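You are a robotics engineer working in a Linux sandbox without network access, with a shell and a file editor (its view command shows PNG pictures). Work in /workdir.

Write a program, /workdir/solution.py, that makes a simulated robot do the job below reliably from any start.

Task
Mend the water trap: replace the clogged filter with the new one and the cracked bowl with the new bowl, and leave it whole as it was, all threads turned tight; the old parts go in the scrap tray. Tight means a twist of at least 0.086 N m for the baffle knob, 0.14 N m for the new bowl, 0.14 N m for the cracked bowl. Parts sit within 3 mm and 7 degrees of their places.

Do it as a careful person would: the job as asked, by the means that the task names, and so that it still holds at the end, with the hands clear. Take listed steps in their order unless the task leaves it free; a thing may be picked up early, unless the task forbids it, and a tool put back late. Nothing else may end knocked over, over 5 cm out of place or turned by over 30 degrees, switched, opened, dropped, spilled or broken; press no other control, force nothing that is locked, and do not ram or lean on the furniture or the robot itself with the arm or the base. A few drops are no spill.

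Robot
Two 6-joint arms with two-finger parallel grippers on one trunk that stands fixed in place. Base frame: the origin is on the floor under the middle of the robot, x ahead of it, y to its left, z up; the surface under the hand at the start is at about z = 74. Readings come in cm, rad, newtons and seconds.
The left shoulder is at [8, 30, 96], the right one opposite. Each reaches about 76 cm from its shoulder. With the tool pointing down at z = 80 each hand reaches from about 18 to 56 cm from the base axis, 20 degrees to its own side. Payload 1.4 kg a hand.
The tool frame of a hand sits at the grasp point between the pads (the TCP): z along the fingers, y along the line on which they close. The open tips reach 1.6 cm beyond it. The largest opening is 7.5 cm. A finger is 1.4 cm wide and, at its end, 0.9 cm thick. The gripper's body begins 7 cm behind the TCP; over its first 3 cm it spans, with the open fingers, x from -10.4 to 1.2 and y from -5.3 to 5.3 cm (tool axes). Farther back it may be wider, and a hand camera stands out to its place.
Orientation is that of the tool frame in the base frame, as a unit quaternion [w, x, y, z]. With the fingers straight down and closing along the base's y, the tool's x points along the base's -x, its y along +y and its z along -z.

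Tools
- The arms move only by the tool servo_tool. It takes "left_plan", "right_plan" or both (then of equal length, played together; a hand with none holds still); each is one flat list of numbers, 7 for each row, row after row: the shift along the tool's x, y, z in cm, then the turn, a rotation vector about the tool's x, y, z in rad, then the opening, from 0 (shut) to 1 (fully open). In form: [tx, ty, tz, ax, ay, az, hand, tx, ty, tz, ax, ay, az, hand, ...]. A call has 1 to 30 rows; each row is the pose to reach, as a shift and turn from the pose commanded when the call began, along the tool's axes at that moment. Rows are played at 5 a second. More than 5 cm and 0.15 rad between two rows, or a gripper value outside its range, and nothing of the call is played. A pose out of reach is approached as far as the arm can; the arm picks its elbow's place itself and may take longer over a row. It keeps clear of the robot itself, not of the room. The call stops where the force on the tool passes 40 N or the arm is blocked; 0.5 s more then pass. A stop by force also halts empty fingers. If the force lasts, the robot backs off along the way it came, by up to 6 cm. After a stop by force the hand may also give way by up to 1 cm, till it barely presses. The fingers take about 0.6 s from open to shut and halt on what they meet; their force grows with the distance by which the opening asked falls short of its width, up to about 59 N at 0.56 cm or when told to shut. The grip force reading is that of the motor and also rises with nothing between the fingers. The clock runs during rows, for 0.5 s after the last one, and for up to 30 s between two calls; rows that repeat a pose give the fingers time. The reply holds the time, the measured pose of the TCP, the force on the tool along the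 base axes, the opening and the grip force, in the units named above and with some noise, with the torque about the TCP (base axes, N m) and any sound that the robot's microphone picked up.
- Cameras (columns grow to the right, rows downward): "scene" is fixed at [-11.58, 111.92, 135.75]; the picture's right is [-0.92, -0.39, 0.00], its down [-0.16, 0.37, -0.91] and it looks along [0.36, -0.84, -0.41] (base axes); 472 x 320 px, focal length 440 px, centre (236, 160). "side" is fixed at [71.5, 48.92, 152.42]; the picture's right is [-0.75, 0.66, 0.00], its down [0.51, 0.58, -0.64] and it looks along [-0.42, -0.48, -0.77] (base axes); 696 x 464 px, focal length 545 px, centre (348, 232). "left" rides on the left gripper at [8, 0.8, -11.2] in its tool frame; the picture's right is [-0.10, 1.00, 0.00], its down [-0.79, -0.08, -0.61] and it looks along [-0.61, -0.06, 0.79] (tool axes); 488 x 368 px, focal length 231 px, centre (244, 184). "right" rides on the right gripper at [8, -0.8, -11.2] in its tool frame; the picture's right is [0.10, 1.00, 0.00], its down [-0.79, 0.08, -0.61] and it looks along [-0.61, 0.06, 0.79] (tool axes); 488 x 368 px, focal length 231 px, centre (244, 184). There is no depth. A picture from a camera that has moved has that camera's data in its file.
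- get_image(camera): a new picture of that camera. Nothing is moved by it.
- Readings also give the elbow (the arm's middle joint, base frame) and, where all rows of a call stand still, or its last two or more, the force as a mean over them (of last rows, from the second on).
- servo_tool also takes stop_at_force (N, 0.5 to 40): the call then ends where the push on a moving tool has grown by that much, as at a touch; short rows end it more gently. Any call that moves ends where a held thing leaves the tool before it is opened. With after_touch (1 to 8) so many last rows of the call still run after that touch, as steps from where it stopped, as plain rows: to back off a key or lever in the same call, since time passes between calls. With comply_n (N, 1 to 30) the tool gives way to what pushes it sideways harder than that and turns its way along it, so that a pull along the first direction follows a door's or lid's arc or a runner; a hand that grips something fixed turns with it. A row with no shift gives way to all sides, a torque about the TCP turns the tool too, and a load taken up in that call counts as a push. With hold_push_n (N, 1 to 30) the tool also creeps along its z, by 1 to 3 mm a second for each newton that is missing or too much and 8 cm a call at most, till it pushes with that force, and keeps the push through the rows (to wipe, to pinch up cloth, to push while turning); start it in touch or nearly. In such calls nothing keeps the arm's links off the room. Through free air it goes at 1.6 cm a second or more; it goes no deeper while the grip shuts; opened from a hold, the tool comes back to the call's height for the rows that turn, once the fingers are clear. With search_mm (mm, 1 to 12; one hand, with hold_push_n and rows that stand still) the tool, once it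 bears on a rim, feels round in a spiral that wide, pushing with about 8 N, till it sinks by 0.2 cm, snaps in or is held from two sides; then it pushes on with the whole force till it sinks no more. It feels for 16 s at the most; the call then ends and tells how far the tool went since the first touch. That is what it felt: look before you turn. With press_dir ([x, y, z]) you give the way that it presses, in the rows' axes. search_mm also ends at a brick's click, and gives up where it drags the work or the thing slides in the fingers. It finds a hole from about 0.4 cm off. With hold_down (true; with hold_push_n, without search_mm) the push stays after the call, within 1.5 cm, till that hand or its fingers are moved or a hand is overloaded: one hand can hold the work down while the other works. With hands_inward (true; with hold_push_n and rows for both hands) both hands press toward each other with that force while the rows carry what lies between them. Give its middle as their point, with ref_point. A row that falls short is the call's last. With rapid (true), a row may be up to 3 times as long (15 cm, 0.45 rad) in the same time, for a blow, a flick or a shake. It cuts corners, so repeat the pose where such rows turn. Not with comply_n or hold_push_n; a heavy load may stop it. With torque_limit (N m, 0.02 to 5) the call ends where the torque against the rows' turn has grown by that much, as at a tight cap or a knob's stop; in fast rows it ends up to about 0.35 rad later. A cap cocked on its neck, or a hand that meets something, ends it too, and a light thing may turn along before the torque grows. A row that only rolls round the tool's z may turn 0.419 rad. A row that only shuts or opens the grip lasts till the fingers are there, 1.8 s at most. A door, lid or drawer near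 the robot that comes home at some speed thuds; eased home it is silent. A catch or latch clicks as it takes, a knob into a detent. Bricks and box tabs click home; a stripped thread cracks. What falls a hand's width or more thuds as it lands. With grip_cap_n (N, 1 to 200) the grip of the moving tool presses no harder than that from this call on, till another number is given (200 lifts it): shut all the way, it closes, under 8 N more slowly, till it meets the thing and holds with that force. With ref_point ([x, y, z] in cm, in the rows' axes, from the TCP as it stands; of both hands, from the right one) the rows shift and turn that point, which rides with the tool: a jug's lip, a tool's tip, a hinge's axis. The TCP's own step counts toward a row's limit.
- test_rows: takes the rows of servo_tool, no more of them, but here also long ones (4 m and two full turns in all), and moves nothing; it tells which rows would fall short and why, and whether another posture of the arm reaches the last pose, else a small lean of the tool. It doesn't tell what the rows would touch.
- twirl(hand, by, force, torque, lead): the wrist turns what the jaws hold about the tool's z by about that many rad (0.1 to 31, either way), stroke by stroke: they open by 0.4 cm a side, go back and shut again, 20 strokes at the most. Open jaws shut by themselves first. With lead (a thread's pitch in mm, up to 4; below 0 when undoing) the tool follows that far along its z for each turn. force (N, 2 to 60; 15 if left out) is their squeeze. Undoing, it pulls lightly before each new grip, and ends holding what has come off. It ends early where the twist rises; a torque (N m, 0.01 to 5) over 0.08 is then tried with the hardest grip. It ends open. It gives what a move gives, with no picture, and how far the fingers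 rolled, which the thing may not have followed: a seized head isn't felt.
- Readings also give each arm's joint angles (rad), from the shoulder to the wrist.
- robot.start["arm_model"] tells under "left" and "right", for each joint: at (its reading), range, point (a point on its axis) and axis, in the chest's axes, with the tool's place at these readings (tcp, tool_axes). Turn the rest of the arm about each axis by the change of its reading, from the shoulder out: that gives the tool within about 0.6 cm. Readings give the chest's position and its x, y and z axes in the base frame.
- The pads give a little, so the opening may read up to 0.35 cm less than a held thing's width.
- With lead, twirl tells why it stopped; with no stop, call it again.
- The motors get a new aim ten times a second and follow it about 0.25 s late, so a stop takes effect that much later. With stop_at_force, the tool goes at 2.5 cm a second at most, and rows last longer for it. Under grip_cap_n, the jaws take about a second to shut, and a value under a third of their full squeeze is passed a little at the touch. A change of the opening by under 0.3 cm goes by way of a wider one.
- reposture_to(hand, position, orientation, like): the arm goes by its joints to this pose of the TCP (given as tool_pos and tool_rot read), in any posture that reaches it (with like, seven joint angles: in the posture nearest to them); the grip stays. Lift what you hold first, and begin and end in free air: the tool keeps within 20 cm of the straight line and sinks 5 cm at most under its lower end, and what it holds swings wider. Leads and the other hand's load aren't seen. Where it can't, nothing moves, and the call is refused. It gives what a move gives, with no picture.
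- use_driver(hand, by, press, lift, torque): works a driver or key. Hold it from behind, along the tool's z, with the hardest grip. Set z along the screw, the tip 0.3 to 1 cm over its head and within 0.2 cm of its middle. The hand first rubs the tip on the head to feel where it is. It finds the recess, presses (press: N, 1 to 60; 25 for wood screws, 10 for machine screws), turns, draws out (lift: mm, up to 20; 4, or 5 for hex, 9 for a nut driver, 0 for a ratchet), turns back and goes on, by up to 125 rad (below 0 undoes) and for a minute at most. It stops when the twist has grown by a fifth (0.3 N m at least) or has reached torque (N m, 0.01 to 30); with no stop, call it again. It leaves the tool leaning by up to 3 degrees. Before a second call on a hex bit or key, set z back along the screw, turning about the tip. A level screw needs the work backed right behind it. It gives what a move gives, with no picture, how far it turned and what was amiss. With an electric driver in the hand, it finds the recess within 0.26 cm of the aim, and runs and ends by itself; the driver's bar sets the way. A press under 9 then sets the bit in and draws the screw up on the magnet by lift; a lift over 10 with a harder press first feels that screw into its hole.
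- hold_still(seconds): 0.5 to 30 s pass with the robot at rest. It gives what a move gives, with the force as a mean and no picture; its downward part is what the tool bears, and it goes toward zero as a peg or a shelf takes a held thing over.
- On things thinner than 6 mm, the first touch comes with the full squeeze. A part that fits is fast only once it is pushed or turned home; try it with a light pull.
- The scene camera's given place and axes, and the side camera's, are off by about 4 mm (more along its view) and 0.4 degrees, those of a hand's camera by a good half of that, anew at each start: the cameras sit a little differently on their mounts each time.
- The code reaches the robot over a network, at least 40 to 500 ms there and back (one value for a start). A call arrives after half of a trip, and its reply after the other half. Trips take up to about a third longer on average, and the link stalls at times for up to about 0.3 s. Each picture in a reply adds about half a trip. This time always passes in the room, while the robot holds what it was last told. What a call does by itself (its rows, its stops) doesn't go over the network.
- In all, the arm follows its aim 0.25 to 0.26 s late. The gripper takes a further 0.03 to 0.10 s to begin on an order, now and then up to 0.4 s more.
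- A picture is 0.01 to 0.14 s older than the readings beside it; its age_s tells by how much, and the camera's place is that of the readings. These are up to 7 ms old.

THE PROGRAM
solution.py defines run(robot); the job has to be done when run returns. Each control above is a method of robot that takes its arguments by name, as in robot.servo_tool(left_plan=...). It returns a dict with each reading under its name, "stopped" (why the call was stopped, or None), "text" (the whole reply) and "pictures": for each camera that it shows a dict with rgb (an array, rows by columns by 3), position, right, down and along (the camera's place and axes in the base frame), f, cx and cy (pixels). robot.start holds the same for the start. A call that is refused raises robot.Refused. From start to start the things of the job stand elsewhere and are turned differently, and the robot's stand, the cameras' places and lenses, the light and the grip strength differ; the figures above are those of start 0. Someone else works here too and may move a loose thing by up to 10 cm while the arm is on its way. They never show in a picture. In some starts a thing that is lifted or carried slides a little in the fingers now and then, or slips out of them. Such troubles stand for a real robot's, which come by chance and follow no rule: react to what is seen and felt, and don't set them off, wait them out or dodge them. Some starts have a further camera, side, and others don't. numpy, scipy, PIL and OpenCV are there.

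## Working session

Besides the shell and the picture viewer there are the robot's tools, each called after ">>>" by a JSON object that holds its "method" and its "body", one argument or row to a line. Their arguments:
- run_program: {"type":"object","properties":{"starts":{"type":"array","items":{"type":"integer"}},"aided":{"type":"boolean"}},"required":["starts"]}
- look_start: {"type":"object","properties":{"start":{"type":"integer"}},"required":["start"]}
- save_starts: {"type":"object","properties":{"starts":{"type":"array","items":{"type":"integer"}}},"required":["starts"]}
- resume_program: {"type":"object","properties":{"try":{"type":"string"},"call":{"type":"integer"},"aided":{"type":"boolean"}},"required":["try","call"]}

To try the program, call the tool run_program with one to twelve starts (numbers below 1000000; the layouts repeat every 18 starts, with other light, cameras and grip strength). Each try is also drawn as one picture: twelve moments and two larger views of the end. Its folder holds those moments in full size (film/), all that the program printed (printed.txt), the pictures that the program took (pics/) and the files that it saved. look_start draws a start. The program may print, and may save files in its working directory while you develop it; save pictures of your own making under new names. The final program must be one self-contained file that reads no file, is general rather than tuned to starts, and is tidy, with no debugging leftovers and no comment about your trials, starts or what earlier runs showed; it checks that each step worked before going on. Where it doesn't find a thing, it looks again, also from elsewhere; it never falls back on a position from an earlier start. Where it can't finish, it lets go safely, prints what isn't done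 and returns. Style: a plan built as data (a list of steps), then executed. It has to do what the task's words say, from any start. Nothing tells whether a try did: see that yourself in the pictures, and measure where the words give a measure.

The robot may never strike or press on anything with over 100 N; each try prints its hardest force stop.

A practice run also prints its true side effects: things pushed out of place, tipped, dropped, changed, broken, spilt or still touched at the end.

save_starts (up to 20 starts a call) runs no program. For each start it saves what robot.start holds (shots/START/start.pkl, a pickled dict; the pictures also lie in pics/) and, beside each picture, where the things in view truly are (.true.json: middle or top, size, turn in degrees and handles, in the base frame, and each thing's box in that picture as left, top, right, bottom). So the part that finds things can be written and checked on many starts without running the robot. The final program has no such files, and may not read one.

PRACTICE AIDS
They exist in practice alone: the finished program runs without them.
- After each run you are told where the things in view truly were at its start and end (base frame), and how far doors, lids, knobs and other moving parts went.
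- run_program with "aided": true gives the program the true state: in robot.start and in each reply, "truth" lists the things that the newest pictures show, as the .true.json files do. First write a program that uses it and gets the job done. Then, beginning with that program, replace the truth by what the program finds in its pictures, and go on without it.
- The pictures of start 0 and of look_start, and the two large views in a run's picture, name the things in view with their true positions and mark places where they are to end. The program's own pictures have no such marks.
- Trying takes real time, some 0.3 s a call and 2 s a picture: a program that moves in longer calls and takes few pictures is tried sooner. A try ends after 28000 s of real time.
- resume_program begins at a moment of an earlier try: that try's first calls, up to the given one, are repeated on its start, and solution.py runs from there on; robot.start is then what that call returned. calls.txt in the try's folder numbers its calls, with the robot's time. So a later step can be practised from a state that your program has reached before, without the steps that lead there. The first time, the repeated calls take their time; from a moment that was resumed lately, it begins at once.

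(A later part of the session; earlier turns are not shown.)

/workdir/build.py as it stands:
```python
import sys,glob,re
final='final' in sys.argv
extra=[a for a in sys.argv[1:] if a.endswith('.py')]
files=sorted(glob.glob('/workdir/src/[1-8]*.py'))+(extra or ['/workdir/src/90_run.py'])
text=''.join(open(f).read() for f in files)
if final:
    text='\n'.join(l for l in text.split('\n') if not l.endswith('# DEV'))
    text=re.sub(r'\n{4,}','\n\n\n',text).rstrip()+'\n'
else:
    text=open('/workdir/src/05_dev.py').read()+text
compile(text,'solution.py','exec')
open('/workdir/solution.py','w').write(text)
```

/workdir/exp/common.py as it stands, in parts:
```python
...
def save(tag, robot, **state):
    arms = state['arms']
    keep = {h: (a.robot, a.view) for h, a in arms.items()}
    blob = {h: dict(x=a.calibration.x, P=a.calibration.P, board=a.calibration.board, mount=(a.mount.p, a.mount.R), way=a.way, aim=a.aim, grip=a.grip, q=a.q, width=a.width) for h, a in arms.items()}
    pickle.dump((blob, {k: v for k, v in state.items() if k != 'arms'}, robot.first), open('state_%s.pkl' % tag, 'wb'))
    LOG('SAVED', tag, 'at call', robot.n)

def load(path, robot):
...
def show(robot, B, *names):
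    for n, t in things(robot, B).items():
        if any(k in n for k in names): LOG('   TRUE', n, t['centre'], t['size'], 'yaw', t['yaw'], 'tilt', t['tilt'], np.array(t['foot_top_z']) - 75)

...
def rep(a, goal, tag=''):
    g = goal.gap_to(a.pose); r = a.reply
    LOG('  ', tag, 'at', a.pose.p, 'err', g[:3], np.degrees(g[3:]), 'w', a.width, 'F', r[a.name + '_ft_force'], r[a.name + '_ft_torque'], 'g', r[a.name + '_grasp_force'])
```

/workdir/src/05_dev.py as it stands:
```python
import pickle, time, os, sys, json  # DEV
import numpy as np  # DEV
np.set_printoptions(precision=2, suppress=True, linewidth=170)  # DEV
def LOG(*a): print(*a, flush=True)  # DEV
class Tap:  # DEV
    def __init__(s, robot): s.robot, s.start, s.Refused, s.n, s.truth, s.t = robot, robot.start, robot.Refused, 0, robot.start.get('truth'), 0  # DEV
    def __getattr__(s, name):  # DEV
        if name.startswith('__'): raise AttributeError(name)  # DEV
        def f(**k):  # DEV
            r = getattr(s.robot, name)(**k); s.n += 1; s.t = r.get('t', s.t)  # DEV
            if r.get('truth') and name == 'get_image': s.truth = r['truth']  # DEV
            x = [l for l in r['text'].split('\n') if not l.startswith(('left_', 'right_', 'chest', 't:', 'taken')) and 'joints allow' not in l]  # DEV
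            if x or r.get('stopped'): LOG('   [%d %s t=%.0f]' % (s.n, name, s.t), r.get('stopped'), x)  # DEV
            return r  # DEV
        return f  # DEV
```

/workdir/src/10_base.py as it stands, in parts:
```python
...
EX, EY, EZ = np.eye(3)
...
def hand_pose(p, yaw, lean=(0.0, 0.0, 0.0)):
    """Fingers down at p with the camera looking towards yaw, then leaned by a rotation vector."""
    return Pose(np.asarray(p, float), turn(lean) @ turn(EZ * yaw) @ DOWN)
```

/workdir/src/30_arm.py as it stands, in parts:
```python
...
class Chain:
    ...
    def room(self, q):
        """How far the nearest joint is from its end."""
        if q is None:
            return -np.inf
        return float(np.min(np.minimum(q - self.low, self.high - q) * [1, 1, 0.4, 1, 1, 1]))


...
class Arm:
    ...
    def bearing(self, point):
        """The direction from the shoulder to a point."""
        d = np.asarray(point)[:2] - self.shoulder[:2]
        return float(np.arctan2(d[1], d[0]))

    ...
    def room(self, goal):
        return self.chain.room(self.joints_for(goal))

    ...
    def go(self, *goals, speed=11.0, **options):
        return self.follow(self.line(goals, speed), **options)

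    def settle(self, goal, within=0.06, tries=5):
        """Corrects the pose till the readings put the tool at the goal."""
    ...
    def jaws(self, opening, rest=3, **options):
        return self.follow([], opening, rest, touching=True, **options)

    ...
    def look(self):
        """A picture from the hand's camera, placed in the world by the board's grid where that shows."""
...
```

```bash
cd /workdir; cat src/30_arm.py; cat exp/common.py exp/e1.py
```

```text
# ---------------------------------------------------------------- the arms

JOINTS = [0, 1, 3, 4, 5, 6]
JOINT_SLACK = np.array([0.0072, 0.0205, 0.0178, 0.0150, 0.0150, 0.0145])
STRAIGHT_ELBOW = 0.24


class Chain:
    """Kinematics of one arm as its motors read it, in the base frame."""

    def __init__(self, start, name):
        model = start["arm_model"][name]
        chest = Pose(np.array(start["chest position"], float), np.array(start["chest axes"], float).T)
        self.zero = np.array(model["at"])[JOINTS]
        self.low, self.high = np.array(model["range"])[JOINTS].T
        self.low[2] = STRAIGHT_ELBOW
        self.points = chest.place(np.array(model["point"])[JOINTS])
        self.axes = unit(np.array(model["axis"])[JOINTS] @ chest.R.T)
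        self.tool = chest @ Pose(np.array(model["tcp"], float), squared_up(np.array(model["tool_axes"]).T))

    def forward(self, q):
        """The tool's pose and the Jacobian."""
        R, t = np.eye(3), np.zeros(3)
        axes, points = np.empty((6, 3)), np.empty((6, 3))
        for j, angle in enumerate(q - self.zero):
            axes[j], points[j] = R @ self.axes[j], R @ self.points[j] + t
            R = R @ turn(self.axes[j] * angle)
            t = points[j] - R @ self.points[j]
        tool = Pose(R @ self.tool.p + t, R @ self.tool.R)
        return tool, np.vstack([np.cross(axes, tool.p - points).T, axes.T])

    def inverse(self, goal, seed):
        """Joint angles for a pose, or None where it is out of reach."""
        q = seed.copy()
        for _ in range(30):
            tool, J = self.forward(q)
            gap = tool.gap_to(goal)
            if norm(gap * [1, 1, 1, 20, 20, 20]) < 2e-3:
                return q
            step = np.linalg.solve(J.T @ J + 1e-6 * np.eye(6), J.T @ gap)
            q = q + step * min(1.0, 0.5 / np.abs(step).max())
            q[2] = max(q[2], STRAIGHT_ELBOW + 0.03)
        return None

    def room(self, q):
        """How far the nearest joint is from its end."""
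        if q is None:
            return -np.inf
        return float(np.min(np.minimum(q - self.low, self.high - q) * [1, 1, 0.4, 1, 1, 1]))


class Calibration:
    """Kalman filter that learns where the tool truly is for given motor readings.

    State: joint offsets, sag under gravity, play in the gears, the shoulder's pose, a turn of the
    tool frame, and an error that holds only near the present posture.
    """
    OFFSET, SAG, PLAY, SHOULDER, TOOL, LOCAL = (slice(0, 6), slice(6, 12), slice(12, 18), slice(18, 24),
                                                slice(24, 27), slice(27, 33))
    LOCAL_SPREAD = np.array([0.09] * 3 + [0.0025] * 3)

    def __init__(self, chain, board):
        self.chain, self.board = chain, np.array(board, float)
        self.x = np.zeros(33)
        self.x[self.PLAY] = [-0.0028, -0.0008, 0.0, -0.001, -0.0015, -0.0015]
        self.P = np.diag(np.r_[0.02, 0.02, 0.02, 0.05, 0.05, 0.05, 0.0, 0.015, 0.02, 0.02, 0.0, 0.0, [0.0012] * 6,
                               4.0, 4.0, 0.5, 0.012, 0.015, 0.03, [0.004] * 3, self.LOCAL_SPREAD] ** 2)

    def bend(self, q, way):
        """What the joints truly have beyond their readings, and the load that each bears."""
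        tool, J = self.chain.forward(q)
        load = (J[2] + np.cross(J[3:].T, tool.R @ [-4.4, 0.0, -14.0])[:, 2]) / 40
        return self.x[self.OFFSET] + self.x[self.SAG] * load + self.x[self.PLAY] * way, load

    def shoulder(self):
        centre = self.chain.points[0]
        d = self.x[self.SHOULDER]
        R = turn(d[3:])
        return Pose(centre + d[:3] - R @ centre - self.board, R)

    def predict(self, q, way):
        """The tool's true pose in the world, and its derivative by the state."""
        bend, load = self.bend(q, way)
        tool, J = self.chain.forward(q + bend)
        frame = self.shoulder()
        J = np.vstack([frame.R @ J[:3], frame.R @ J[3:]])
        base = np.eye(6)
        base[:3, 3:] = -skew(frame.R @ (tool.p - self.chain.points[0]))
        tool = frame @ tool @ Pose(np.zeros(3), turn(self.x[self.TOOL]))
        H = np.hstack([J, J * load, J * way, base, np.vstack([np.zeros((3, 3)), tool.R]), np.eye(6)])
        return tool.nudged(self.x[self.LOCAL]), H

    def solve(self, goal, seed, way):
        """Motor readings at which the tool truly has this pose, or None."""
        plain = goal.nudged(-self.x[self.LOCAL]) @ Pose(np.zeros(3), turn(-self.x[self.TOOL]))
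        true = self.chain.inverse(self.shoulder().inverse() @ plain, seed + self.x[self.OFFSET])
        return None if true is None else true - self.bend(true - self.x[self.OFFSET], way)[0]

    def travel(self, change):
        """Lets the local error fade as the posture changes."""
        keep = np.ones(33)
        keep[self.LOCAL] = np.exp(-norm(change) / 0.6 - 0.01)
        self.x *= keep
        self.P = self.P * np.outer(keep, keep)
        self.P[self.LOCAL, self.LOCAL] += np.diag(self.LOCAL_SPREAD ** 2 * (1 - keep[self.LOCAL] ** 2))

    def spread(self, q, way):
        H = self.predict(q, way)[1]
        return H @ self.P @ H.T

    def learn(self, q, way, seen, covariance):
        prior = self.x.copy()
        for _ in range(3):
            tool, H = self.predict(q, way)
            gain = self.P @ H.T @ np.linalg.inv(H @ self.P @ H.T + covariance)
            self.x = prior + gain @ (tool.gap_to(seen) + H @ (self.x - prior))
        self.P = self.P - gain @ H @ self.P
        self.P = (self.P + self.P.T) / 2


class Arm:
    """One arm, moved to true poses in the world with the friction of its joints allowed for."""

    def __init__(self, robot, name, board):
        self.robot, self.name = robot, name
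        self.side = 1 if name == "left" else -1
        self.chain = Chain(robot.start, name)
        self.calibration = Calibration(self.chain, board)
        self.mount = nominal_mount(self.side)
        self.q = self.chain.zero.copy()
        self.way = np.zeros(6)
        self.read(robot.start)
        self.aim = self.q.copy()
        self.grip = 1.0
        self.anchored = False
        self.view = None

    def read(self, reply):
        self.reply = reply
        q = np.array(reply[self.name + "_joint angles"], float)[JOINTS]
        tool, J = self.chain.forward(q)
        gap = np.array(reply[self.name + "_tool_pos"]) - tool.p
        q += J[:3].T @ np.linalg.solve(J[:3] @ J[:3].T + 100 * np.eye(3), gap)
        self.calibration.travel(q - self.q)
        self.q = q
        self.width = reply[self.name + "_width"]

    @property
    def pose(self):
        return self.calibration.predict(self.q, self.way)[0]

    @property
    def shoulder(self):
        return self.calibration.shoulder().place(self.chain.points[0])

    def bearing(self, point):
        """The direction from the shoulder to a point."""
        d = np.asarray(point)[:2] - self.shoulder[:2]
        return float(np.arctan2(d[1], d[0]))

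    def joints_for(self, goal, seed=None):
        if seed is None:
            bearing = self.bearing(goal.p)
            roll = wrap(np.arctan2(-goal.R[1, 0], -goal.R[0, 0]) - bearing)
            seed = np.array([-self.side * bearing, 0.5, 1.5, 1.0, np.pi / 2, self.side * roll])
        return self.calibration.solve(goal, seed, np.zeros(6))

    def room(self, goal):
        return self.chain.room(self.joints_for(goal))

    def line(self, goals, speed):
        """Joint angles row by row along straight lines through the goals, easing in and out."""
        poses = [self.pose] + list(goals)
        gaps = [a.gap_to(b) for a, b in zip(poses, poses[1:])]
        ends = np.r_[0.0, np.cumsum([max(norm(g[:3]), 22 * norm(g[3:]), 1e-4) for g in gaps])]
        rows = int(np.ceil(ends[-1] / (0.2 * speed))) + 1
        steps = np.minimum(np.minimum(np.arange(rows) + 1.0, np.arange(rows)[::-1] + 0.5), 2.5)
        q, path = self.q, []
        for s in np.cumsum(steps) / steps.sum() * ends[-1]:
            k = min(np.searchsorted(ends, s) - 1, len(gaps) - 1)
            goal = poses[k].nudged(gaps[k] * (s - ends[k]) / (ends[k + 1] - ends[k]))
            near = self.calibration.solve(goal, q, self.way)
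            if near is not None and self.chain.room(near) > 0:
                near = self.calibration.solve(goal, near, self.ways(near - q, self.way))
            if near is None or self.chain.room(near) < 0:
                raise Trouble(f"the {self.name} arm does not reach {np.round(goal.p, 1)}")
            q = near
            path.append(q)
        return path

    @staticmethod
    def ways(change, before):
        return np.clip(before + change / 0.002, -1, 1)

    def follow(self, path, opening=None, rest=1, touching=False, **options):
        """Plays joint angles as rows, each led by the slack that friction takes up.

        In free air the pose that the motors aim at is then reckoned anew from where the arm got to.
        """
        grip = self.grip if opening is None else float(np.clip(opening / FULL_OPENING, 0, 1))
        q, start, way = self.q, self.q, self.way
        lead = np.clip((self.aim - q) / JOINT_SLACK, -1, 1)
        aims, last = [], self.aim
        for row in path:
            lead, way, q = self.ways(row - q, lead), self.ways(row - q, way), row
            aim = np.clip(q + JOINT_SLACK * lead, self.chain.low + 0.03, self.chain.high - 0.015)
            gap = self.chain.forward(last)[0].gap_to(self.chain.forward(aim)[0])
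            parts = int(max(norm(gap[:3]) / 4.5, norm(gap[3:]) / 0.135)) + 1
            aims += [last + (aim - last) * (k + 1) / parts for k in range(parts)]
            last = aim
        aims += [last] * rest
        for first in range(0, len(aims), 30):
            origin, rows = self.chain.forward(self.aim)[0].inverse(), []
            for aim in aims[first:first + 30]:
                step = origin @ self.chain.forward(aim)[0]
                rows += [*step.p, *turn_of(step.R), grip]
            self.read(self.robot.servo_tool(**{self.name + "_plan": [float(v) for v in rows]}, **options))
            self.aim, self.grip = aim, grip
            if self.reply["stopped"] or "out of reach" in self.reply["text"]:
                self.way = self.ways(self.q - start, self.way)
                self.aim = self.q + JOINT_SLACK * self.way
                return False
        moved = np.max(np.abs(np.array([start, *path]) - start), axis=0) > 0.03
        self.way = np.where(moved, way, self.ways(self.q - start, self.way))
        if not touching:
            slid = (np.abs(self.q - start) > 0.003) | moved
            lag = np.clip(self.aim - self.q, -1.6 * JOINT_SLACK, 1.6 * JOINT_SLACK)
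            self.aim = self.q + np.where(slid & (np.abs(lead) == 1), JOINT_SLACK * lead, lag)
        return True

    def go(self, *goals, speed=11.0, **options):
        return self.follow(self.line(goals, speed), **options)

    def settle(self, goal, within=0.06, tries=5):
        """Corrects the pose till the readings put the tool at the goal."""
        for _ in range(tries):
            gap = self.pose.gap_to(goal)
            if norm(gap[:3]) < within and norm(gap[3:]) < within / 7:
                return True
            self.go(goal, speed=4.0)
        return norm(self.pose.gap_to(goal)[:3]) < 2 * within

    def jaws(self, opening, rest=3, **options):
        return self.follow([], opening, rest, touching=True, **options)

    def call(self, tool, **arguments):
        """Runs one of the robot's own skills, after which the motors aim where the arm is."""
        self.read(getattr(self.robot, tool)(**arguments))
        self.aim, self.way = self.q.copy(), np.zeros(6)
        return self.reply

    def look(self):
        """A picture from the hand's camera, placed in the world by the board's grid where that shows."""
        view = View(self.robot.get_image(camera=self.name)["pictures"][self.name])
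        view.hide_gripper(self.mount, self.width)
        q = self.chain.inverse(view.told @ nominal_mount(self.side).inverse(), self.q)
        if q is not None and np.abs(q - self.q).max() < 0.02:
            self.q = q
        view.fixed = self.fix(view)
        view.tool = self.pose
        view.pose = view.tool @ self.mount
        self.view = view
        return view

    def fix(self, view):
        grid, tool = Grid(view), self.pose
        spread = self.calibration.spread(self.q, self.way)
        doubt = np.degrees(np.sqrt(np.diag(spread)[3:]).max())
        searches = [(9.0, 1.5, (-1.2, -0.6, 0.0, 0.6, 1.2))] if doubt > 1.5 else [
            (0.75, 0.75, (-0.3, 0.0, 0.3)), (3.0, 1.0, (-0.5, 0.0, 0.5))]
        for search in searches:
            camera, power = grid.lock(tool @ self.mount, tool.p, *search)
            if power < 0.45:
                continue
            camera, covariance, count = grid.refine(camera, endless=not self.anchored)
            if count < (150 if doubt > 1.5 else 60):
                continue
            seen = camera @ self.mount.inverse()
            carry = np.eye(6)
            carry[:3, 3:] = -skew(seen.p - camera.p)
            covariance = carry @ covariance @ carry.T + np.diag([0.01] * 3 + [0.0005] * 3) ** 2
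            gap = tool.gap_to(seen)
            surprise = gap @ np.linalg.solve(spread + covariance, gap)
            LOG('fix', self.name, 'pw %.2f n %d surprise %.0f' % (power, count, surprise), np.round(gap[:3], 2), np.round(np.degrees(gap[3:]), 2))  # DEV
            if surprise < 120:
                self.calibration.learn(self.q, self.way, seen, covariance)
                return True
        LOG('no fix', self.name, 'pw %.2f' % power)  # DEV
        return False


import copyreg
def save(tag, robot, **state):
    arms = state['arms']
    keep = {h: (a.robot, a.view) for h, a in arms.items()}
    blob = {h: dict(x=a.calibration.x, P=a.calibration.P, board=a.calibration.board, mount=(a.mount.p, a.mount.R), way=a.way, aim=a.aim, grip=a.grip, q=a.q, width=a.width) for h, a in arms.items()}
    pickle.dump((blob, {k: v for k, v in state.items() if k != 'arms'}, robot.first), open('state_%s.pkl' % tag, 'wb'))
    LOG('SAVED', tag, 'at call', robot.n)

def load(path, robot):
    blob, state, first = pickle.load(open(path, 'rb'))
    robot.first = first; robot.start = first
    arms = {}
    for h, b in blob.items():
        a = Arm(robot, h, b['board']); a.calibration.x = b['x']; a.calibration.P = b['P']; a.mount = Pose(*b['mount'])
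        a.way, a.aim, a.grip, a.q, a.width, a.anchored = b['way'], b['aim'], b['grip'], b['q'], b['width'], True
        arms[h] = a
    return arms, state

def things(robot, B):
    return {t['name']: dict(t, centre=np.array(t['centre']) - B) for t in robot.truth if 'centre' in t}

def show(robot, B, *names):
    for n, t in things(robot, B).items():
        if any(k in n for k in names): LOG('   TRUE', n, t['centre'], t['size'], 'yaw', t['yaw'], 'tilt', t['tilt'], np.array(t['foot_top_z']) - 75)

def setup(robot, h):
    robot.first = {k: v for k, v in robot.start.items()}
    B = np.array([t for t in robot.start['truth'] if t['name'] == 'repair board'][0]['centre'])
    arms = {n: Arm(robot, n, B) for n in ('left', 'right')}
    for n, a in arms.items():
        a.mount, share = fit_mount(View(robot.start['pictures'][n]), a.side)
    o = arms['right' if h == 'left' else 'left']
    o.go(hand_pose(np.array([22, 42 * o.side, 98]) - B, 0))
    a = arms[h]
    for p, yaw in (((-3, 6 * a.side, 16), -0.3 * a.side), ((-2, 2 * a.side, 14), -1.2 * a.side), ((-4, 2 * a.side, 13), 0.3 * a.side)):
        a.go(hand_pose(p, yaw)); v = a.look()
        sh = np.array([np.r_[k * GRID_PITCH, 0] for k in itertools.product(range(-3, 4), repeat=2)])
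        sc = rim_contrast(v, v.pose, sh); LOG('anchor', sh[sc.argmax()], np.sort(sc)[-3:])
        a.calibration.board -= sh[sc.argmax()]
    a.anchored = True
    return arms, B

def rep(a, goal, tag=''):
    g = goal.gap_to(a.pose); r = a.reply
    LOG('  ', tag, 'at', a.pose.p, 'err', g[:3], np.degrees(g[3:]), 'w', a.width, 'F', r[a.name + '_ft_force'], r[a.name + '_ft_torque'], 'g', r[a.name + '_grasp_force'])

def run(robot):
    robot = Tap(robot); h = 'left'
    arms, B = setup(robot, h); a = arms[h]
    C = np.array([-5.0, 1.5, 0])
    yaw = a.bearing(C) - 0.9
    for z in (13.0, 9.0, 6.5):
        g = hand_pose(C + EZ * z, yaw); a.go(g); rep(a, g, 'go'); a.settle(g); rep(a, g, 'settled'); a.look(); a.settle(g); rep(a, g, 'seen')
    save('a', robot, arms=arms, B=B, yaw=yaw)
    a.jaws(0, grip_cap_n=25); rep(a, g, 'shut'); a.look(); show(robot, B, 'crack', 'head')
    for k in range(4):
        r = a.call('twirl', hand=h, by=-6.28, force=30, lead=-2); rep(a, g, 'twirl'); a.look(); show(robot, B, 'crack', 'head')
        if 'off' in r['text'].split('chest axes')[-1] : break
    robot.get_image(camera='side'); show(robot, B, 'crack', 'head', 'knob', 'filter')
    save('b', robot, arms=arms, B=B, yaw=yaw)
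```

```bash
cd /workdir; cat runs/006_start14/printed.txt; cat runs/006_start14/calls.txt | cut -c1-160; ls runs/006_start14 runs/006_start14/pics; cat mont.py tr.py
```

```text
fix left pw 0.84 n 939 surprise 0 [ 0.    0.49 -0.02] [-0.31  1.59 -1.31]
anchor [0.   1.99 0.  ] [24.9  33.19 33.95]
fix left pw 0.77 n 813 surprise 2 [ 0.22  0.04 -0.14] [ 0.37  0.19 -0.04]
anchor [0. 0. 0.] [24.91 27.54 29.27]
fix left pw 0.77 n 629 surprise 2 [-0.11 -0.11 -0.05] [-0.02  0.09 -0.11]
anchor [ 0.   -1.99  0.  ] [19.4  22.84 32.48]
   go at [-5.01  1.55 13.09] err [-0.01  0.05  0.09] [-0.14 -0.15 -0.14] w 7.5 F [3.6, -3.8, 1.0] [0.06, -0.02, 0.06] g 0.1
   settled at [-5.07  1.51 12.9 ] err [-0.07  0.01 -0.1 ] [0.15 0.13 0.12] w 7.5 F [1.6, -2.7, -0.2] [0.05, -0.04, -0.03] g 0.0
fix left pw 0.80 n 867 surprise 1 [ 0.1   0.05 -0.09] [ 0.1  -0.05  0.09]
   seen at [-4.94  1.54 13.03] err [0.06 0.04 0.03] [-0.04 -0.03  0.03] w 7.5 F [-0.8, 1.5, 0.6] [-0.01, 0.02, -0.05] g 0.1
   go at [-5.08  1.51  9.03] err [-0.08  0.01  0.03] [-0.02  0.14  0.11] w 7.5 F [0.0, 0.7, 1.6] [0.07, 0.02, -0.05] g 0.0
   settled at [-4.98  1.53  9.07] err [0.02 0.03 0.07] [-0.01 -0.15 -0.06] w 7.5 F [1.5, -3.2, -0.5] [0.05, -0.01, -0.05] g 0.1
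fix left pw 0.81 n 996 surprise 1 [0.01 0.   0.01] [-0.09  0.04 -0.08]
   seen at [-4.96  1.53  9.03] err [0.04 0.03 0.03] [-0.04 -0.08 -0.2 ] w 7.5 F [1.5, -3.2, -0.5] [0.05, -0.01, -0.05] g 0.1
   go at [-4.97  1.63  6.57] err [0.03 0.13 0.07] [-0.12 -0.01  0.13] w 7.5 F [0.1, -0.2, 1.4] [0.09, 0.03, -0.03] g 0.1
   settled at [-5.08  1.57  6.48] err [-0.08  0.07 -0.02] [ 0.13  0.07 -0.04] w 7.5 F [1.4, -0.7, -0.2] [-0.04, 0.03, -0.02] g 0.1
fix left pw 0.88 n 931 surprise 2 [ 0.06  0.01 -0.02] [-0.04 -0.16  0.08]
   seen at [-5.    1.44  6.45] err [-0.   -0.06 -0.05] [-0.07 -0.08 -0.06] w 7.5 F [0.0, 0.2, -1.7] [-0.07, -0.06, 0.0] g 0.0
SAVED a at call 38
   shut at [-4.98  1.44  6.46] err [ 0.02 -0.06 -0.04] [-0.08 -0.11 -0.04] w 4.05 F [-0.1, -0.4, -0.3] [0.01, -0.08, 0.0] g 22.2
fix left pw 0.92 n 1028 surprise 2 [-0.02  0.04 -0.04] [ 0.08 -0.04  0.04]
   TRUE cracked bowl [-5.1  1.5  6.6] [4.4, 4.3, 7.2] yaw -90.0 tilt 0 [ 3.  10.2]
   TRUE water trap head [-5.5  1.5  3.8] [7.6, 5.3, 7.5] yaw -90.0 tilt 0 [0.  7.5]
   [41 twirl t=131] None ['fingers rolled: -3.578', 'strokes: 5']
   twirl at [-5.04  1.91  4.94] err [-0.04  0.41 -1.56] [  1.15   1.19 163.49] w 7.5 F [-1.3, 0.2, -0.3] [-0.02, -0.04, 0.08] g 0.0
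fix left pw 0.86 n 1013 surprise 9 [ 0.11  0.08 -0.01] [-0.02  0.01 -0.45]
   TRUE cracked bowl [-5.2  1.3  6.7] [4.4, 4.3, 7.2] yaw 114.0 tilt 0 [ 3.1 10.3]
   TRUE water trap head [-5.6  1.3  3.7] [7.6, 5.3, 7.5] yaw -90.0 tilt 0 [0.  7.5]
   [43 twirl t=199] None ['fingers rolled: -2.967', 'strokes: 3']
   twirl at [-6.03 -0.15  4.95] err [-1.03 -1.65 -1.55] [  4.81  -1.11 144.92] w 7.5 F [-0.3, 0.4, -1.0] [-0.02, -0.02, 0.06] g 0.1
fix left pw 0.89 n 883 surprise 4 [ 0.03  0.09 -0.04] [-0.05 -0.06 -0.17]
   TRUE cracked bowl [-5.1  1.3  6.8] [4.4, 4.3, 7.2] yaw -129.0 tilt 0 [ 3.2 10.4]
   TRUE water trap head [-5.6  1.3  3.7] [7.6, 5.3, 7.5] yaw -89.0 tilt 0 [0.  7.5]
   [45 twirl t=229] the arm has no room for the strokes ['fingers rolled: -0.052', 'strokes: 3', 'stopped: the arm has no room for the strokes']
   twirl at [-5.41 -0.52  4.99] err [-0.41 -2.02 -1.51] [  3.74  -0.38 170.23] w 3.62 F [2.2, -2.9, -0.1] [0.0, -0.02, -0.02] g 29.6
fix left pw 0.89 n 959 surprise 7 [-0.02  0.05  0.01] [ 0.09  0.06 -0.34]
   TRUE cracked bowl [-4.9  1.3  6.9] [4.4, 4.3, 7.2] yaw -131.0 tilt 3 [ 3.2 10.6]
   TRUE water trap head [-5.5  1.3  3.9] [7.6, 5.3, 7.5] yaw -89.0 tilt 3 [0.  7.8]
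   [47 twirl t=258] the arm has no room for the strokes ['fingers rolled: -0.052', 'strokes: 3', 'stopped: the arm has no room for the strokes']
   twirl at [-5.75 -0.82  4.83] err [-0.75 -2.32 -1.67] [  6.19   0.17 165.31] w 3.74 F [2.8, -1.7, -0.6] [-0.04, -0.07, -0.15] g 27.6
fix left pw 0.92 n 956 surprise 10 [ 0.09  0.11 -0.04] [-0.03  0.07  0.08]
   TRUE cracked bowl [-4.8  1.3  6.9] [4.4, 4.3, 7.2] yaw -131.0 tilt 3 [ 3.1 10.7]
   TRUE water trap head [-5.5  1.3  3.9] [7.6, 5.3, 7.5] yaw -89.0 tilt 3 [0.  7.8]
   TRUE new filter [-13.9  22.6   0.2] [1.9, 1.9, 2.4] yaw -87.0 tilt 0 [-1.   1.4]
   TRUE cracked bowl [-4.8  1.3  6.9] [4.4, 4.3, 7.2] yaw -131.0 tilt 3 [ 3.1 10.7]
   TRUE water trap head [-5.5  1.3  3.9] [7.6, 5.3, 7.5] yaw -89.0 tilt 3 [0.  7.8]
SAVED b at call 49
1 5.0 s servo_tool
2 7.5 s servo_tool
3 7.6 s get_image
4 11.2 s servo_tool
5 11.4 s get_image
6 16.1 s servo_tool
7 16.2 s get_image
8 21.6 s servo_tool
9 22.9 s servo_tool
10 24.2 s servo_tool
11 25.4 s servo_tool
12 26.7 s servo_tool
13 28.0 s servo_tool
14 28.1 s get_image
15 29.6 s servo_tool
16 30.9 s servo_tool
17 32.1 s servo_tool
18 33.4 s servo_tool
19 34.7 s servo_tool
20 36.2 s servo_tool
21 37.4 s servo_tool
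22 38.7 s servo_tool
23 40.0 s servo_tool
24 41.2 s servo_tool
25 42.5 s servo_tool
26 42.6 s get_image
27 44.3 s servo_tool
28 45.5 s servo_tool
29 46.8 s servo_tool
30 48.0 s servo_tool
31 49.3 s servo_tool
32 50.6 s servo_tool
33 50.7 s get_image
34 52.1 s servo_tool
35 53.4 s servo_tool
36 54.8 s servo_tool
37 56.0 s servo_tool
38 57.3 s servo_tool
39 60.0 s servo_tool
40 60.2 s get_image
41 130.8 s twirl
42 131.0 s get_image
43 199.4 s twirl
44 199.6 s get_image
45 229.2 s twirl
46 229.4 s get_image
47 258.4 s twirl
48 258.5 s get_image
49 258.8 s get_image
runs/006_start14:
calls.txt
film
film.png
pics
printed.txt
solution.py
state_a.pkl
state_b.pkl

runs/006_start14/pics:
000_left.json
000_left.png
000_right.json
000_right.png
000_scene.json
000_scene.png
000_side.json
000_side.png
004_left.json
004_left.png
007_left.json
007_left.png
009_left.json
009_left.png
018_left.json
018_left.png
032_left.json
032_left.png
041_left.json
041_left.png
049_left.json
049_left.png
052_left.json
052_left.png
055_left.json
055_left.png
058_left.json
058_left.png
061_left.json
061_left.png
062_side.json
062_side.png
import sys, cv2, numpy as np
def mont(files, cols, out, scale=1.0, labels=None):
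    ims=[cv2.imread(f) if isinstance(f,str) else f for f in files]
    ims=[cv2.resize(i,None,fx=scale,fy=scale,interpolation=cv2.INTER_CUBIC if scale>1 else cv2.INTER_AREA) if scale!=1 else i for i in ims]
    h=max(i.shape[0] for i in ims); w=max(i.shape[1] for i in ims)
    rows=(len(ims)+cols-1)//cols
    M=np.zeros((rows*h,cols*w,3),np.uint8)
    for k,i in enumerate(ims):
        r,c=divmod(k,cols); M[r*h:r*h+i.shape[0],c*w:c*w+i.shape[1]]=i
        lab=labels[k] if labels else (files[k][-28:] if isinstance(files[k],str) else str(k))
        cv2.putText(M,lab,(c*w+3,r*h+12),0,0.4,(0,255,255),1)
    cv2.imwrite(out,M)
if __name__=='__main__':
    mont(sys.argv[4:],int(sys.argv[2]),sys.argv[1],float(sys.argv[3]))
import json,os,pickle
def truth(s):
    seen={}
    for c in ['scene','side','left','right']:
        f=f'shots/{s}/pics/000_{c}.true.json'
        if not os.path.exists(f): continue
        for t in json.load(open(f))['things']:
            if 'centre' in t: seen[t['name']]=t
    return seen
def start(s): return pickle.load(open(f'shots/{s}/start.pkl','rb'))
```

View /workdir/start0/pics/000_side.png

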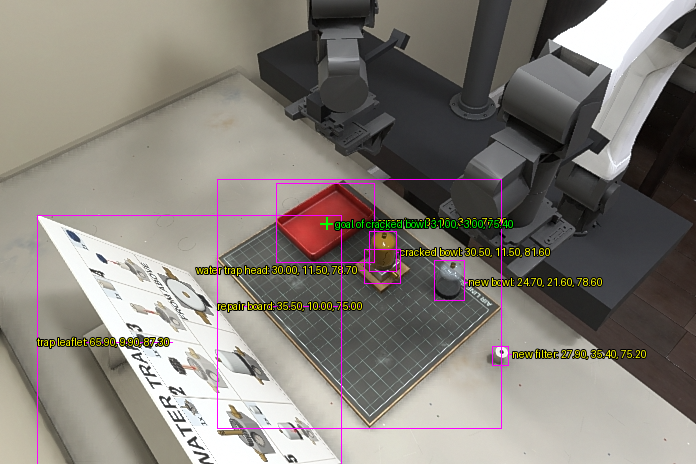

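```bash
cd /workdir; P=runs/006_start14/pics; python3 mont.py view/m.png 3 1.3 $P/004_left.png $P/007_left.png $P/009_left.png $P/018_left.png $P/032_left.png $P/041_left.png $P/049_left.png $P/052_left.png $P/061_left.png
```

```text
(no output)
```

View /workdir/view/m.png

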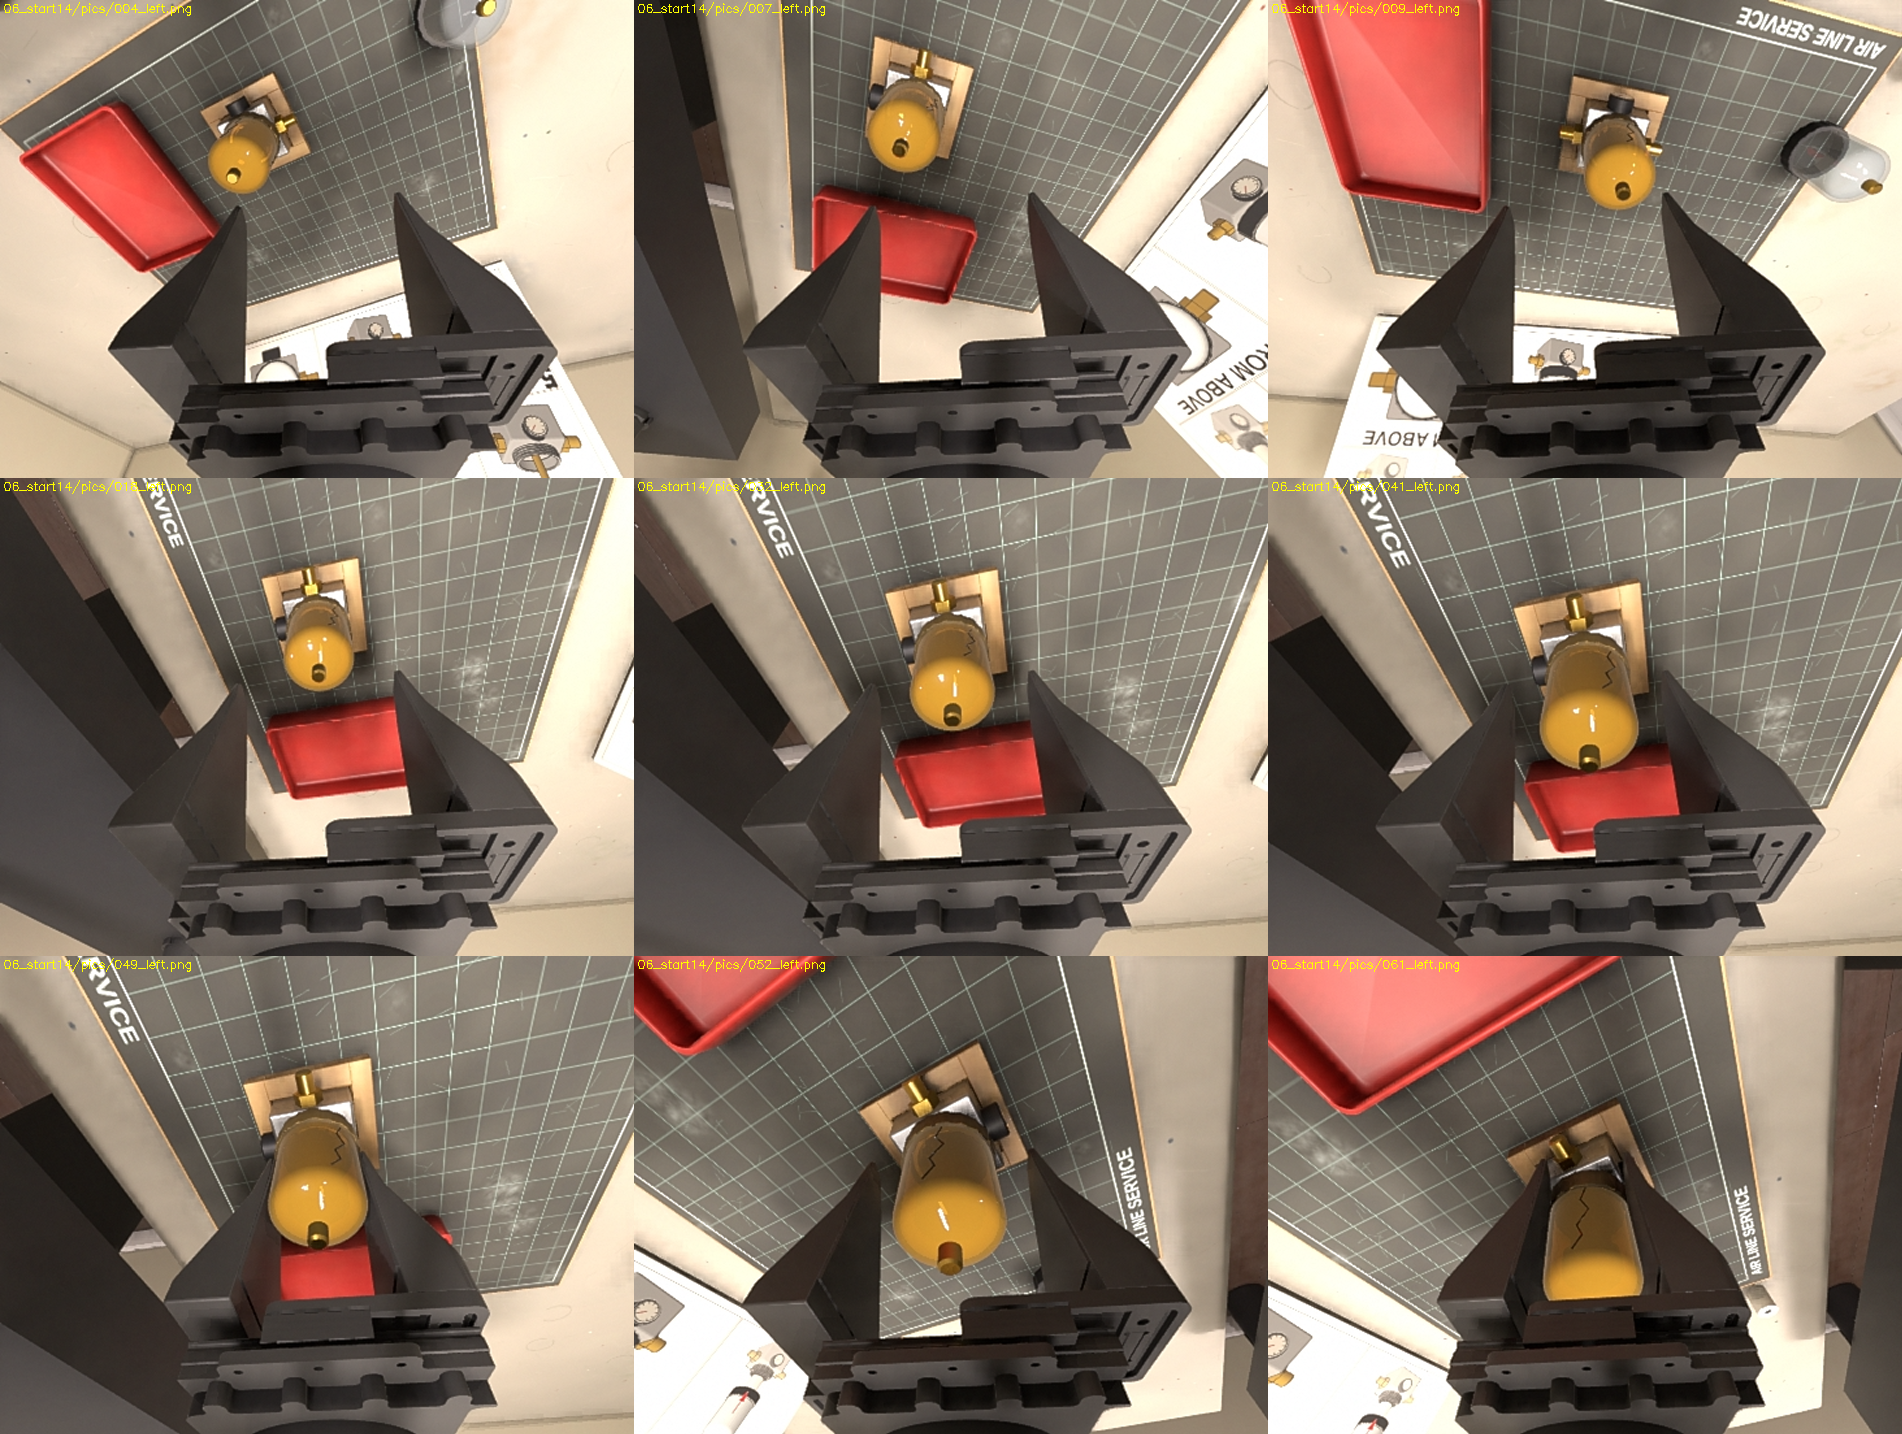

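```bash
cd /workdir; cat > exp/e2.py <<'EOF'

def roll_range(a, p, margin=0.08):
    b = a.bearing(p)
    ok = [y for y in np.arange(-2.4, 2.41, 0.05) if a.room(hand_pose(p, b + y)) > margin]
    return b + min(ok), b + max(ok)

def arc(a, p, y0, y1, pitch=0.0, speed=13.0, **k):
    n = int(abs(y1 - y0) / 0.1) + 1
    goals = [hand_pose(p + EZ * pitch * (y - y0) / (2 * np.pi), y) for y in np.linspace(y0, y1, n + 1)[1:]]
    ok = a.go(*goals, speed=speed, **k)
    return goals[-1]

def run(robot):
    robot = Tap(robot); h = 'left'
    arms, st = load('/workdir/runs/006_start14/state_a.pkl', robot); a = arms[h]; B = st['B']; yaw = st['yaw']
    C = np.array([-5.05, 1.5, 6.5])
    lo, hi = roll_range(a, C); LOG('range', lo, hi, a.bearing(C), a.chain.low, a.chain.high)
    for k in range(6):
        g = arc(a, C, yaw, lo, opening=6.0); rep(a, g, 'back'); a.look(); a.settle(g, 0.08, 2); rep(a, g, 'settled')
        a.jaws(0, grip_cap_n=20); rep(a, g, 'shut')
        ys = np.linspace(lo, hi, 5 if k < 2 else 2)
        for y0, y1 in zip(ys, ys[1:]):
            g = arc(a, C + EZ * 0.2 * (y0 - lo) / (2 * np.pi), y0, y1, 0.2, touching=True); rep(a, g, 'turn')
            LOG('      lag', 1000 * (a.aim - a.q))
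        a.look(); rep(a, g, 'seen'); show(robot, B, 'crack', 'head')
        a.jaws(6.0); rep(a, g, 'open')
        yaw = hi
    save('c', robot, arms=arms, B=B, yaw=yaw)
    robot.get_image(camera='side'); show(robot, B, 'crack', 'head', 'knob', 'filter')
EOF
python3 build.py exp/common.py exp/e2.py
```

```text
(no output)
```

>>> {"method": "resume_program", "body": {
  "try": "006_start14",
  "call": 38,
  "aided": true
}}

```text
start 14: the program ran to its end; ended at 210 s after 63 calls; force stops 0; side effects: none; picture: runs/007_start14/film.png
truly, at the start (base frame, cm): new filter middle [21.6, 27.6, 75.2], turned -87.0 degrees; new bowl middle [28.7, 23.0, 78.6], turned 38.0 degrees; cracked bowl middle [30.5, 6.5, 81.6], turned -90.0 degrees; scrap tray top [31.0, -8.0, 75.4], turned -90.0 degrees; water trap head middle [30.0, 6.5, 78.7], turned -90.0 degrees; scrap tray middle [31.0, -8.0, 76.2], turned -90.0 degrees; repair board middle [35.5, 5.0, 75.0], turned -90.0 degrees; trap leaflet middle [66.8, 4.8, 87.3], turned -86.0 degrees
truly, at the end (base frame, cm): new filter middle [21.6, 27.6, 75.2], turned -87.0 degrees; new bowl middle [28.7, 23.0, 78.6], turned 38.0 degrees; cracked bowl middle [30.5, 6.6, 82.0], turned -107.0 degrees; scrap tray top [31.0, -8.0, 75.4], turned -90.0 degrees; water trap head middle [30.0, 6.5, 78.7], turned -90.0 degrees; repair board middle [35.5, 5.0, 75.0], turned -90.0 degrees; scrap tray middle [31.0, -8.0, 76.2], turned -90.0 degrees; trap leaflet middle [66.8, 4.8, 87.3], turned -86.0 degrees
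.1  -0.08 -0.03] [ 0.26 -0.1  -0.35] w 6.01 F [2.7, -3.4, -0.5] [0.07, 0.0, 0.04] g 0.2
fix left pw 0.87 n 1005 surprise 0 [-0.01 -0.03 -0.02] [-0.01  0.03 -0.04]
   settled at [-5.04  1.3   6.6 ] err [ 0.01 -0.2   0.1 ] [-0.19 -0.33 -0.23] w 6.01 F [-2.2, 1.7, -1.6] [-0.04, -0.05, -0.04] g 0.1
   shut at [-4.97  1.33  6.63] err [ 0.08 -0.17  0.13] [-0.21 -0.34 -0.11] w 4.06 F [-1.5, 1.7, -0.4] [0.01, -0.07, 0.0] g 17.6
   turn at [-4.93  1.6   6.65] err [0.12 0.1  0.02] [ 0.12 -0.25 -0.43] w 4.06 F [3.1, -2.6, 0.9] [0.03, 0.02, -0.08] g 17.3
      lag [  4.63 -21.    19.48 -11.41   3.51  25.04]
fix left pw 0.88 n 1025 surprise 1 [-0.06 -0.03 -0.01] [ 0.03 -0.01 -0.08]
   seen at [-4.96  1.61  6.62] err [ 0.09  0.11 -0.01] [ 0.26 -0.22 -0.49] w 4.06 F [3.1, -2.6, 0.9] [0.03, 0.02, -0.08] g 17.3
   TRUE cracked bowl [-5.   1.5  7. ] [4.4, 4.3, 7.2] yaw 17.0 tilt 1 [ 3.4 10.7]
   TRUE water trap head [-5.4  1.5  3.7] [7.6, 5.3, 7.5] yaw -90.0 tilt 0 [0.  7.5]
   open at [-5.04  1.64  6.62] err [ 0.01  0.14 -0.02] [ 0.3  -0.21  0.26] w 5.91 F [3.8, -1.5, -0.3] [0.03, 0.04, -0.04] g 0.0
   back at [-5.11  1.34  6.52] err [-0.06 -0.16  0.02] [ 0.13 -0.07 -0.21] w 5.91 F [2.7, -4.3, 0.0] [0.06, 0.02, 0.07] g 0.1
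fix left pw 0.89 n 943 surprise 0 [-0.01  0.    0.  ] [-0.02  0.01 -0.04]
   settled at [-4.87  1.09  6.81] err [ 0.18 -0.41  0.31] [-0.44 -0.51 -0.33] w 5.91 F [-3.1, 2.9, 1.2] [-0.02, -0.05, 0.0] g 0.0
   shut at [-4.9   1.31  6.71] err [ 0.15 -0.19  0.21] [-0.19 -0.01  0.13] w 4.0 F [-1.9, 1.3, 0.3] [-0.01, -0.05, -0.02] g 18.2
   turn at [-5.    1.59  6.66] err [0.05 0.09 0.03] [-0.01 -0.24 -0.45] w 4.0 F [3.0, -2.2, 1.2] [0.04, 0.04, -0.08] g 18.0
      lag [  4.74 -15.46  14.58  -8.89   5.27  25.11]
fix left pw 0.89 n 1033 surprise 1 [-0.05 -0.04  0.01] [-0.02 -0.01 -0.08]
   seen at [-5.03  1.57  6.65] err [0.02 0.07 0.01] [ 0.07 -0.23 -0.55] w 4.0 F [3.0, -2.2, 1.2] [0.04, 0.04, -0.08] g 18.0
   TRUE cracked bowl [-5.   1.6  7. ] [4.4, 4.3, 7.2] yaw -107.0 tilt 0 [ 3.4 10.6]
   TRUE water trap head [-5.5  1.5  3.7] [7.6, 5.3, 7.5] yaw -90.0 tilt 0 [0.  7.5]
   open at [-5.03  1.58  6.66] err [0.02 0.08 0.03] [ 0.03 -0.23 -0.02] w 6.05 F [3.1, -1.8, -0.8] [-0.02, 0.0, -0.05] g 0.0
SAVED c at call 62
   TRUE new filter [-13.9  22.6   0.2] [1.9, 1.9, 2.4] yaw -87.0 tilt 0 [-1.   1.4]
   TRUE cracked bowl [-5.   1.6  7. ] [4.4, 4.3, 7.2] yaw -107.0 tilt 0 [ 3.4 10.6]
   TRUE water trap head [-5.5  1.5  3.7] [7.6, 5.3, 7.5] yaw -90.0 tilt 0 [0.  7.5]
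```

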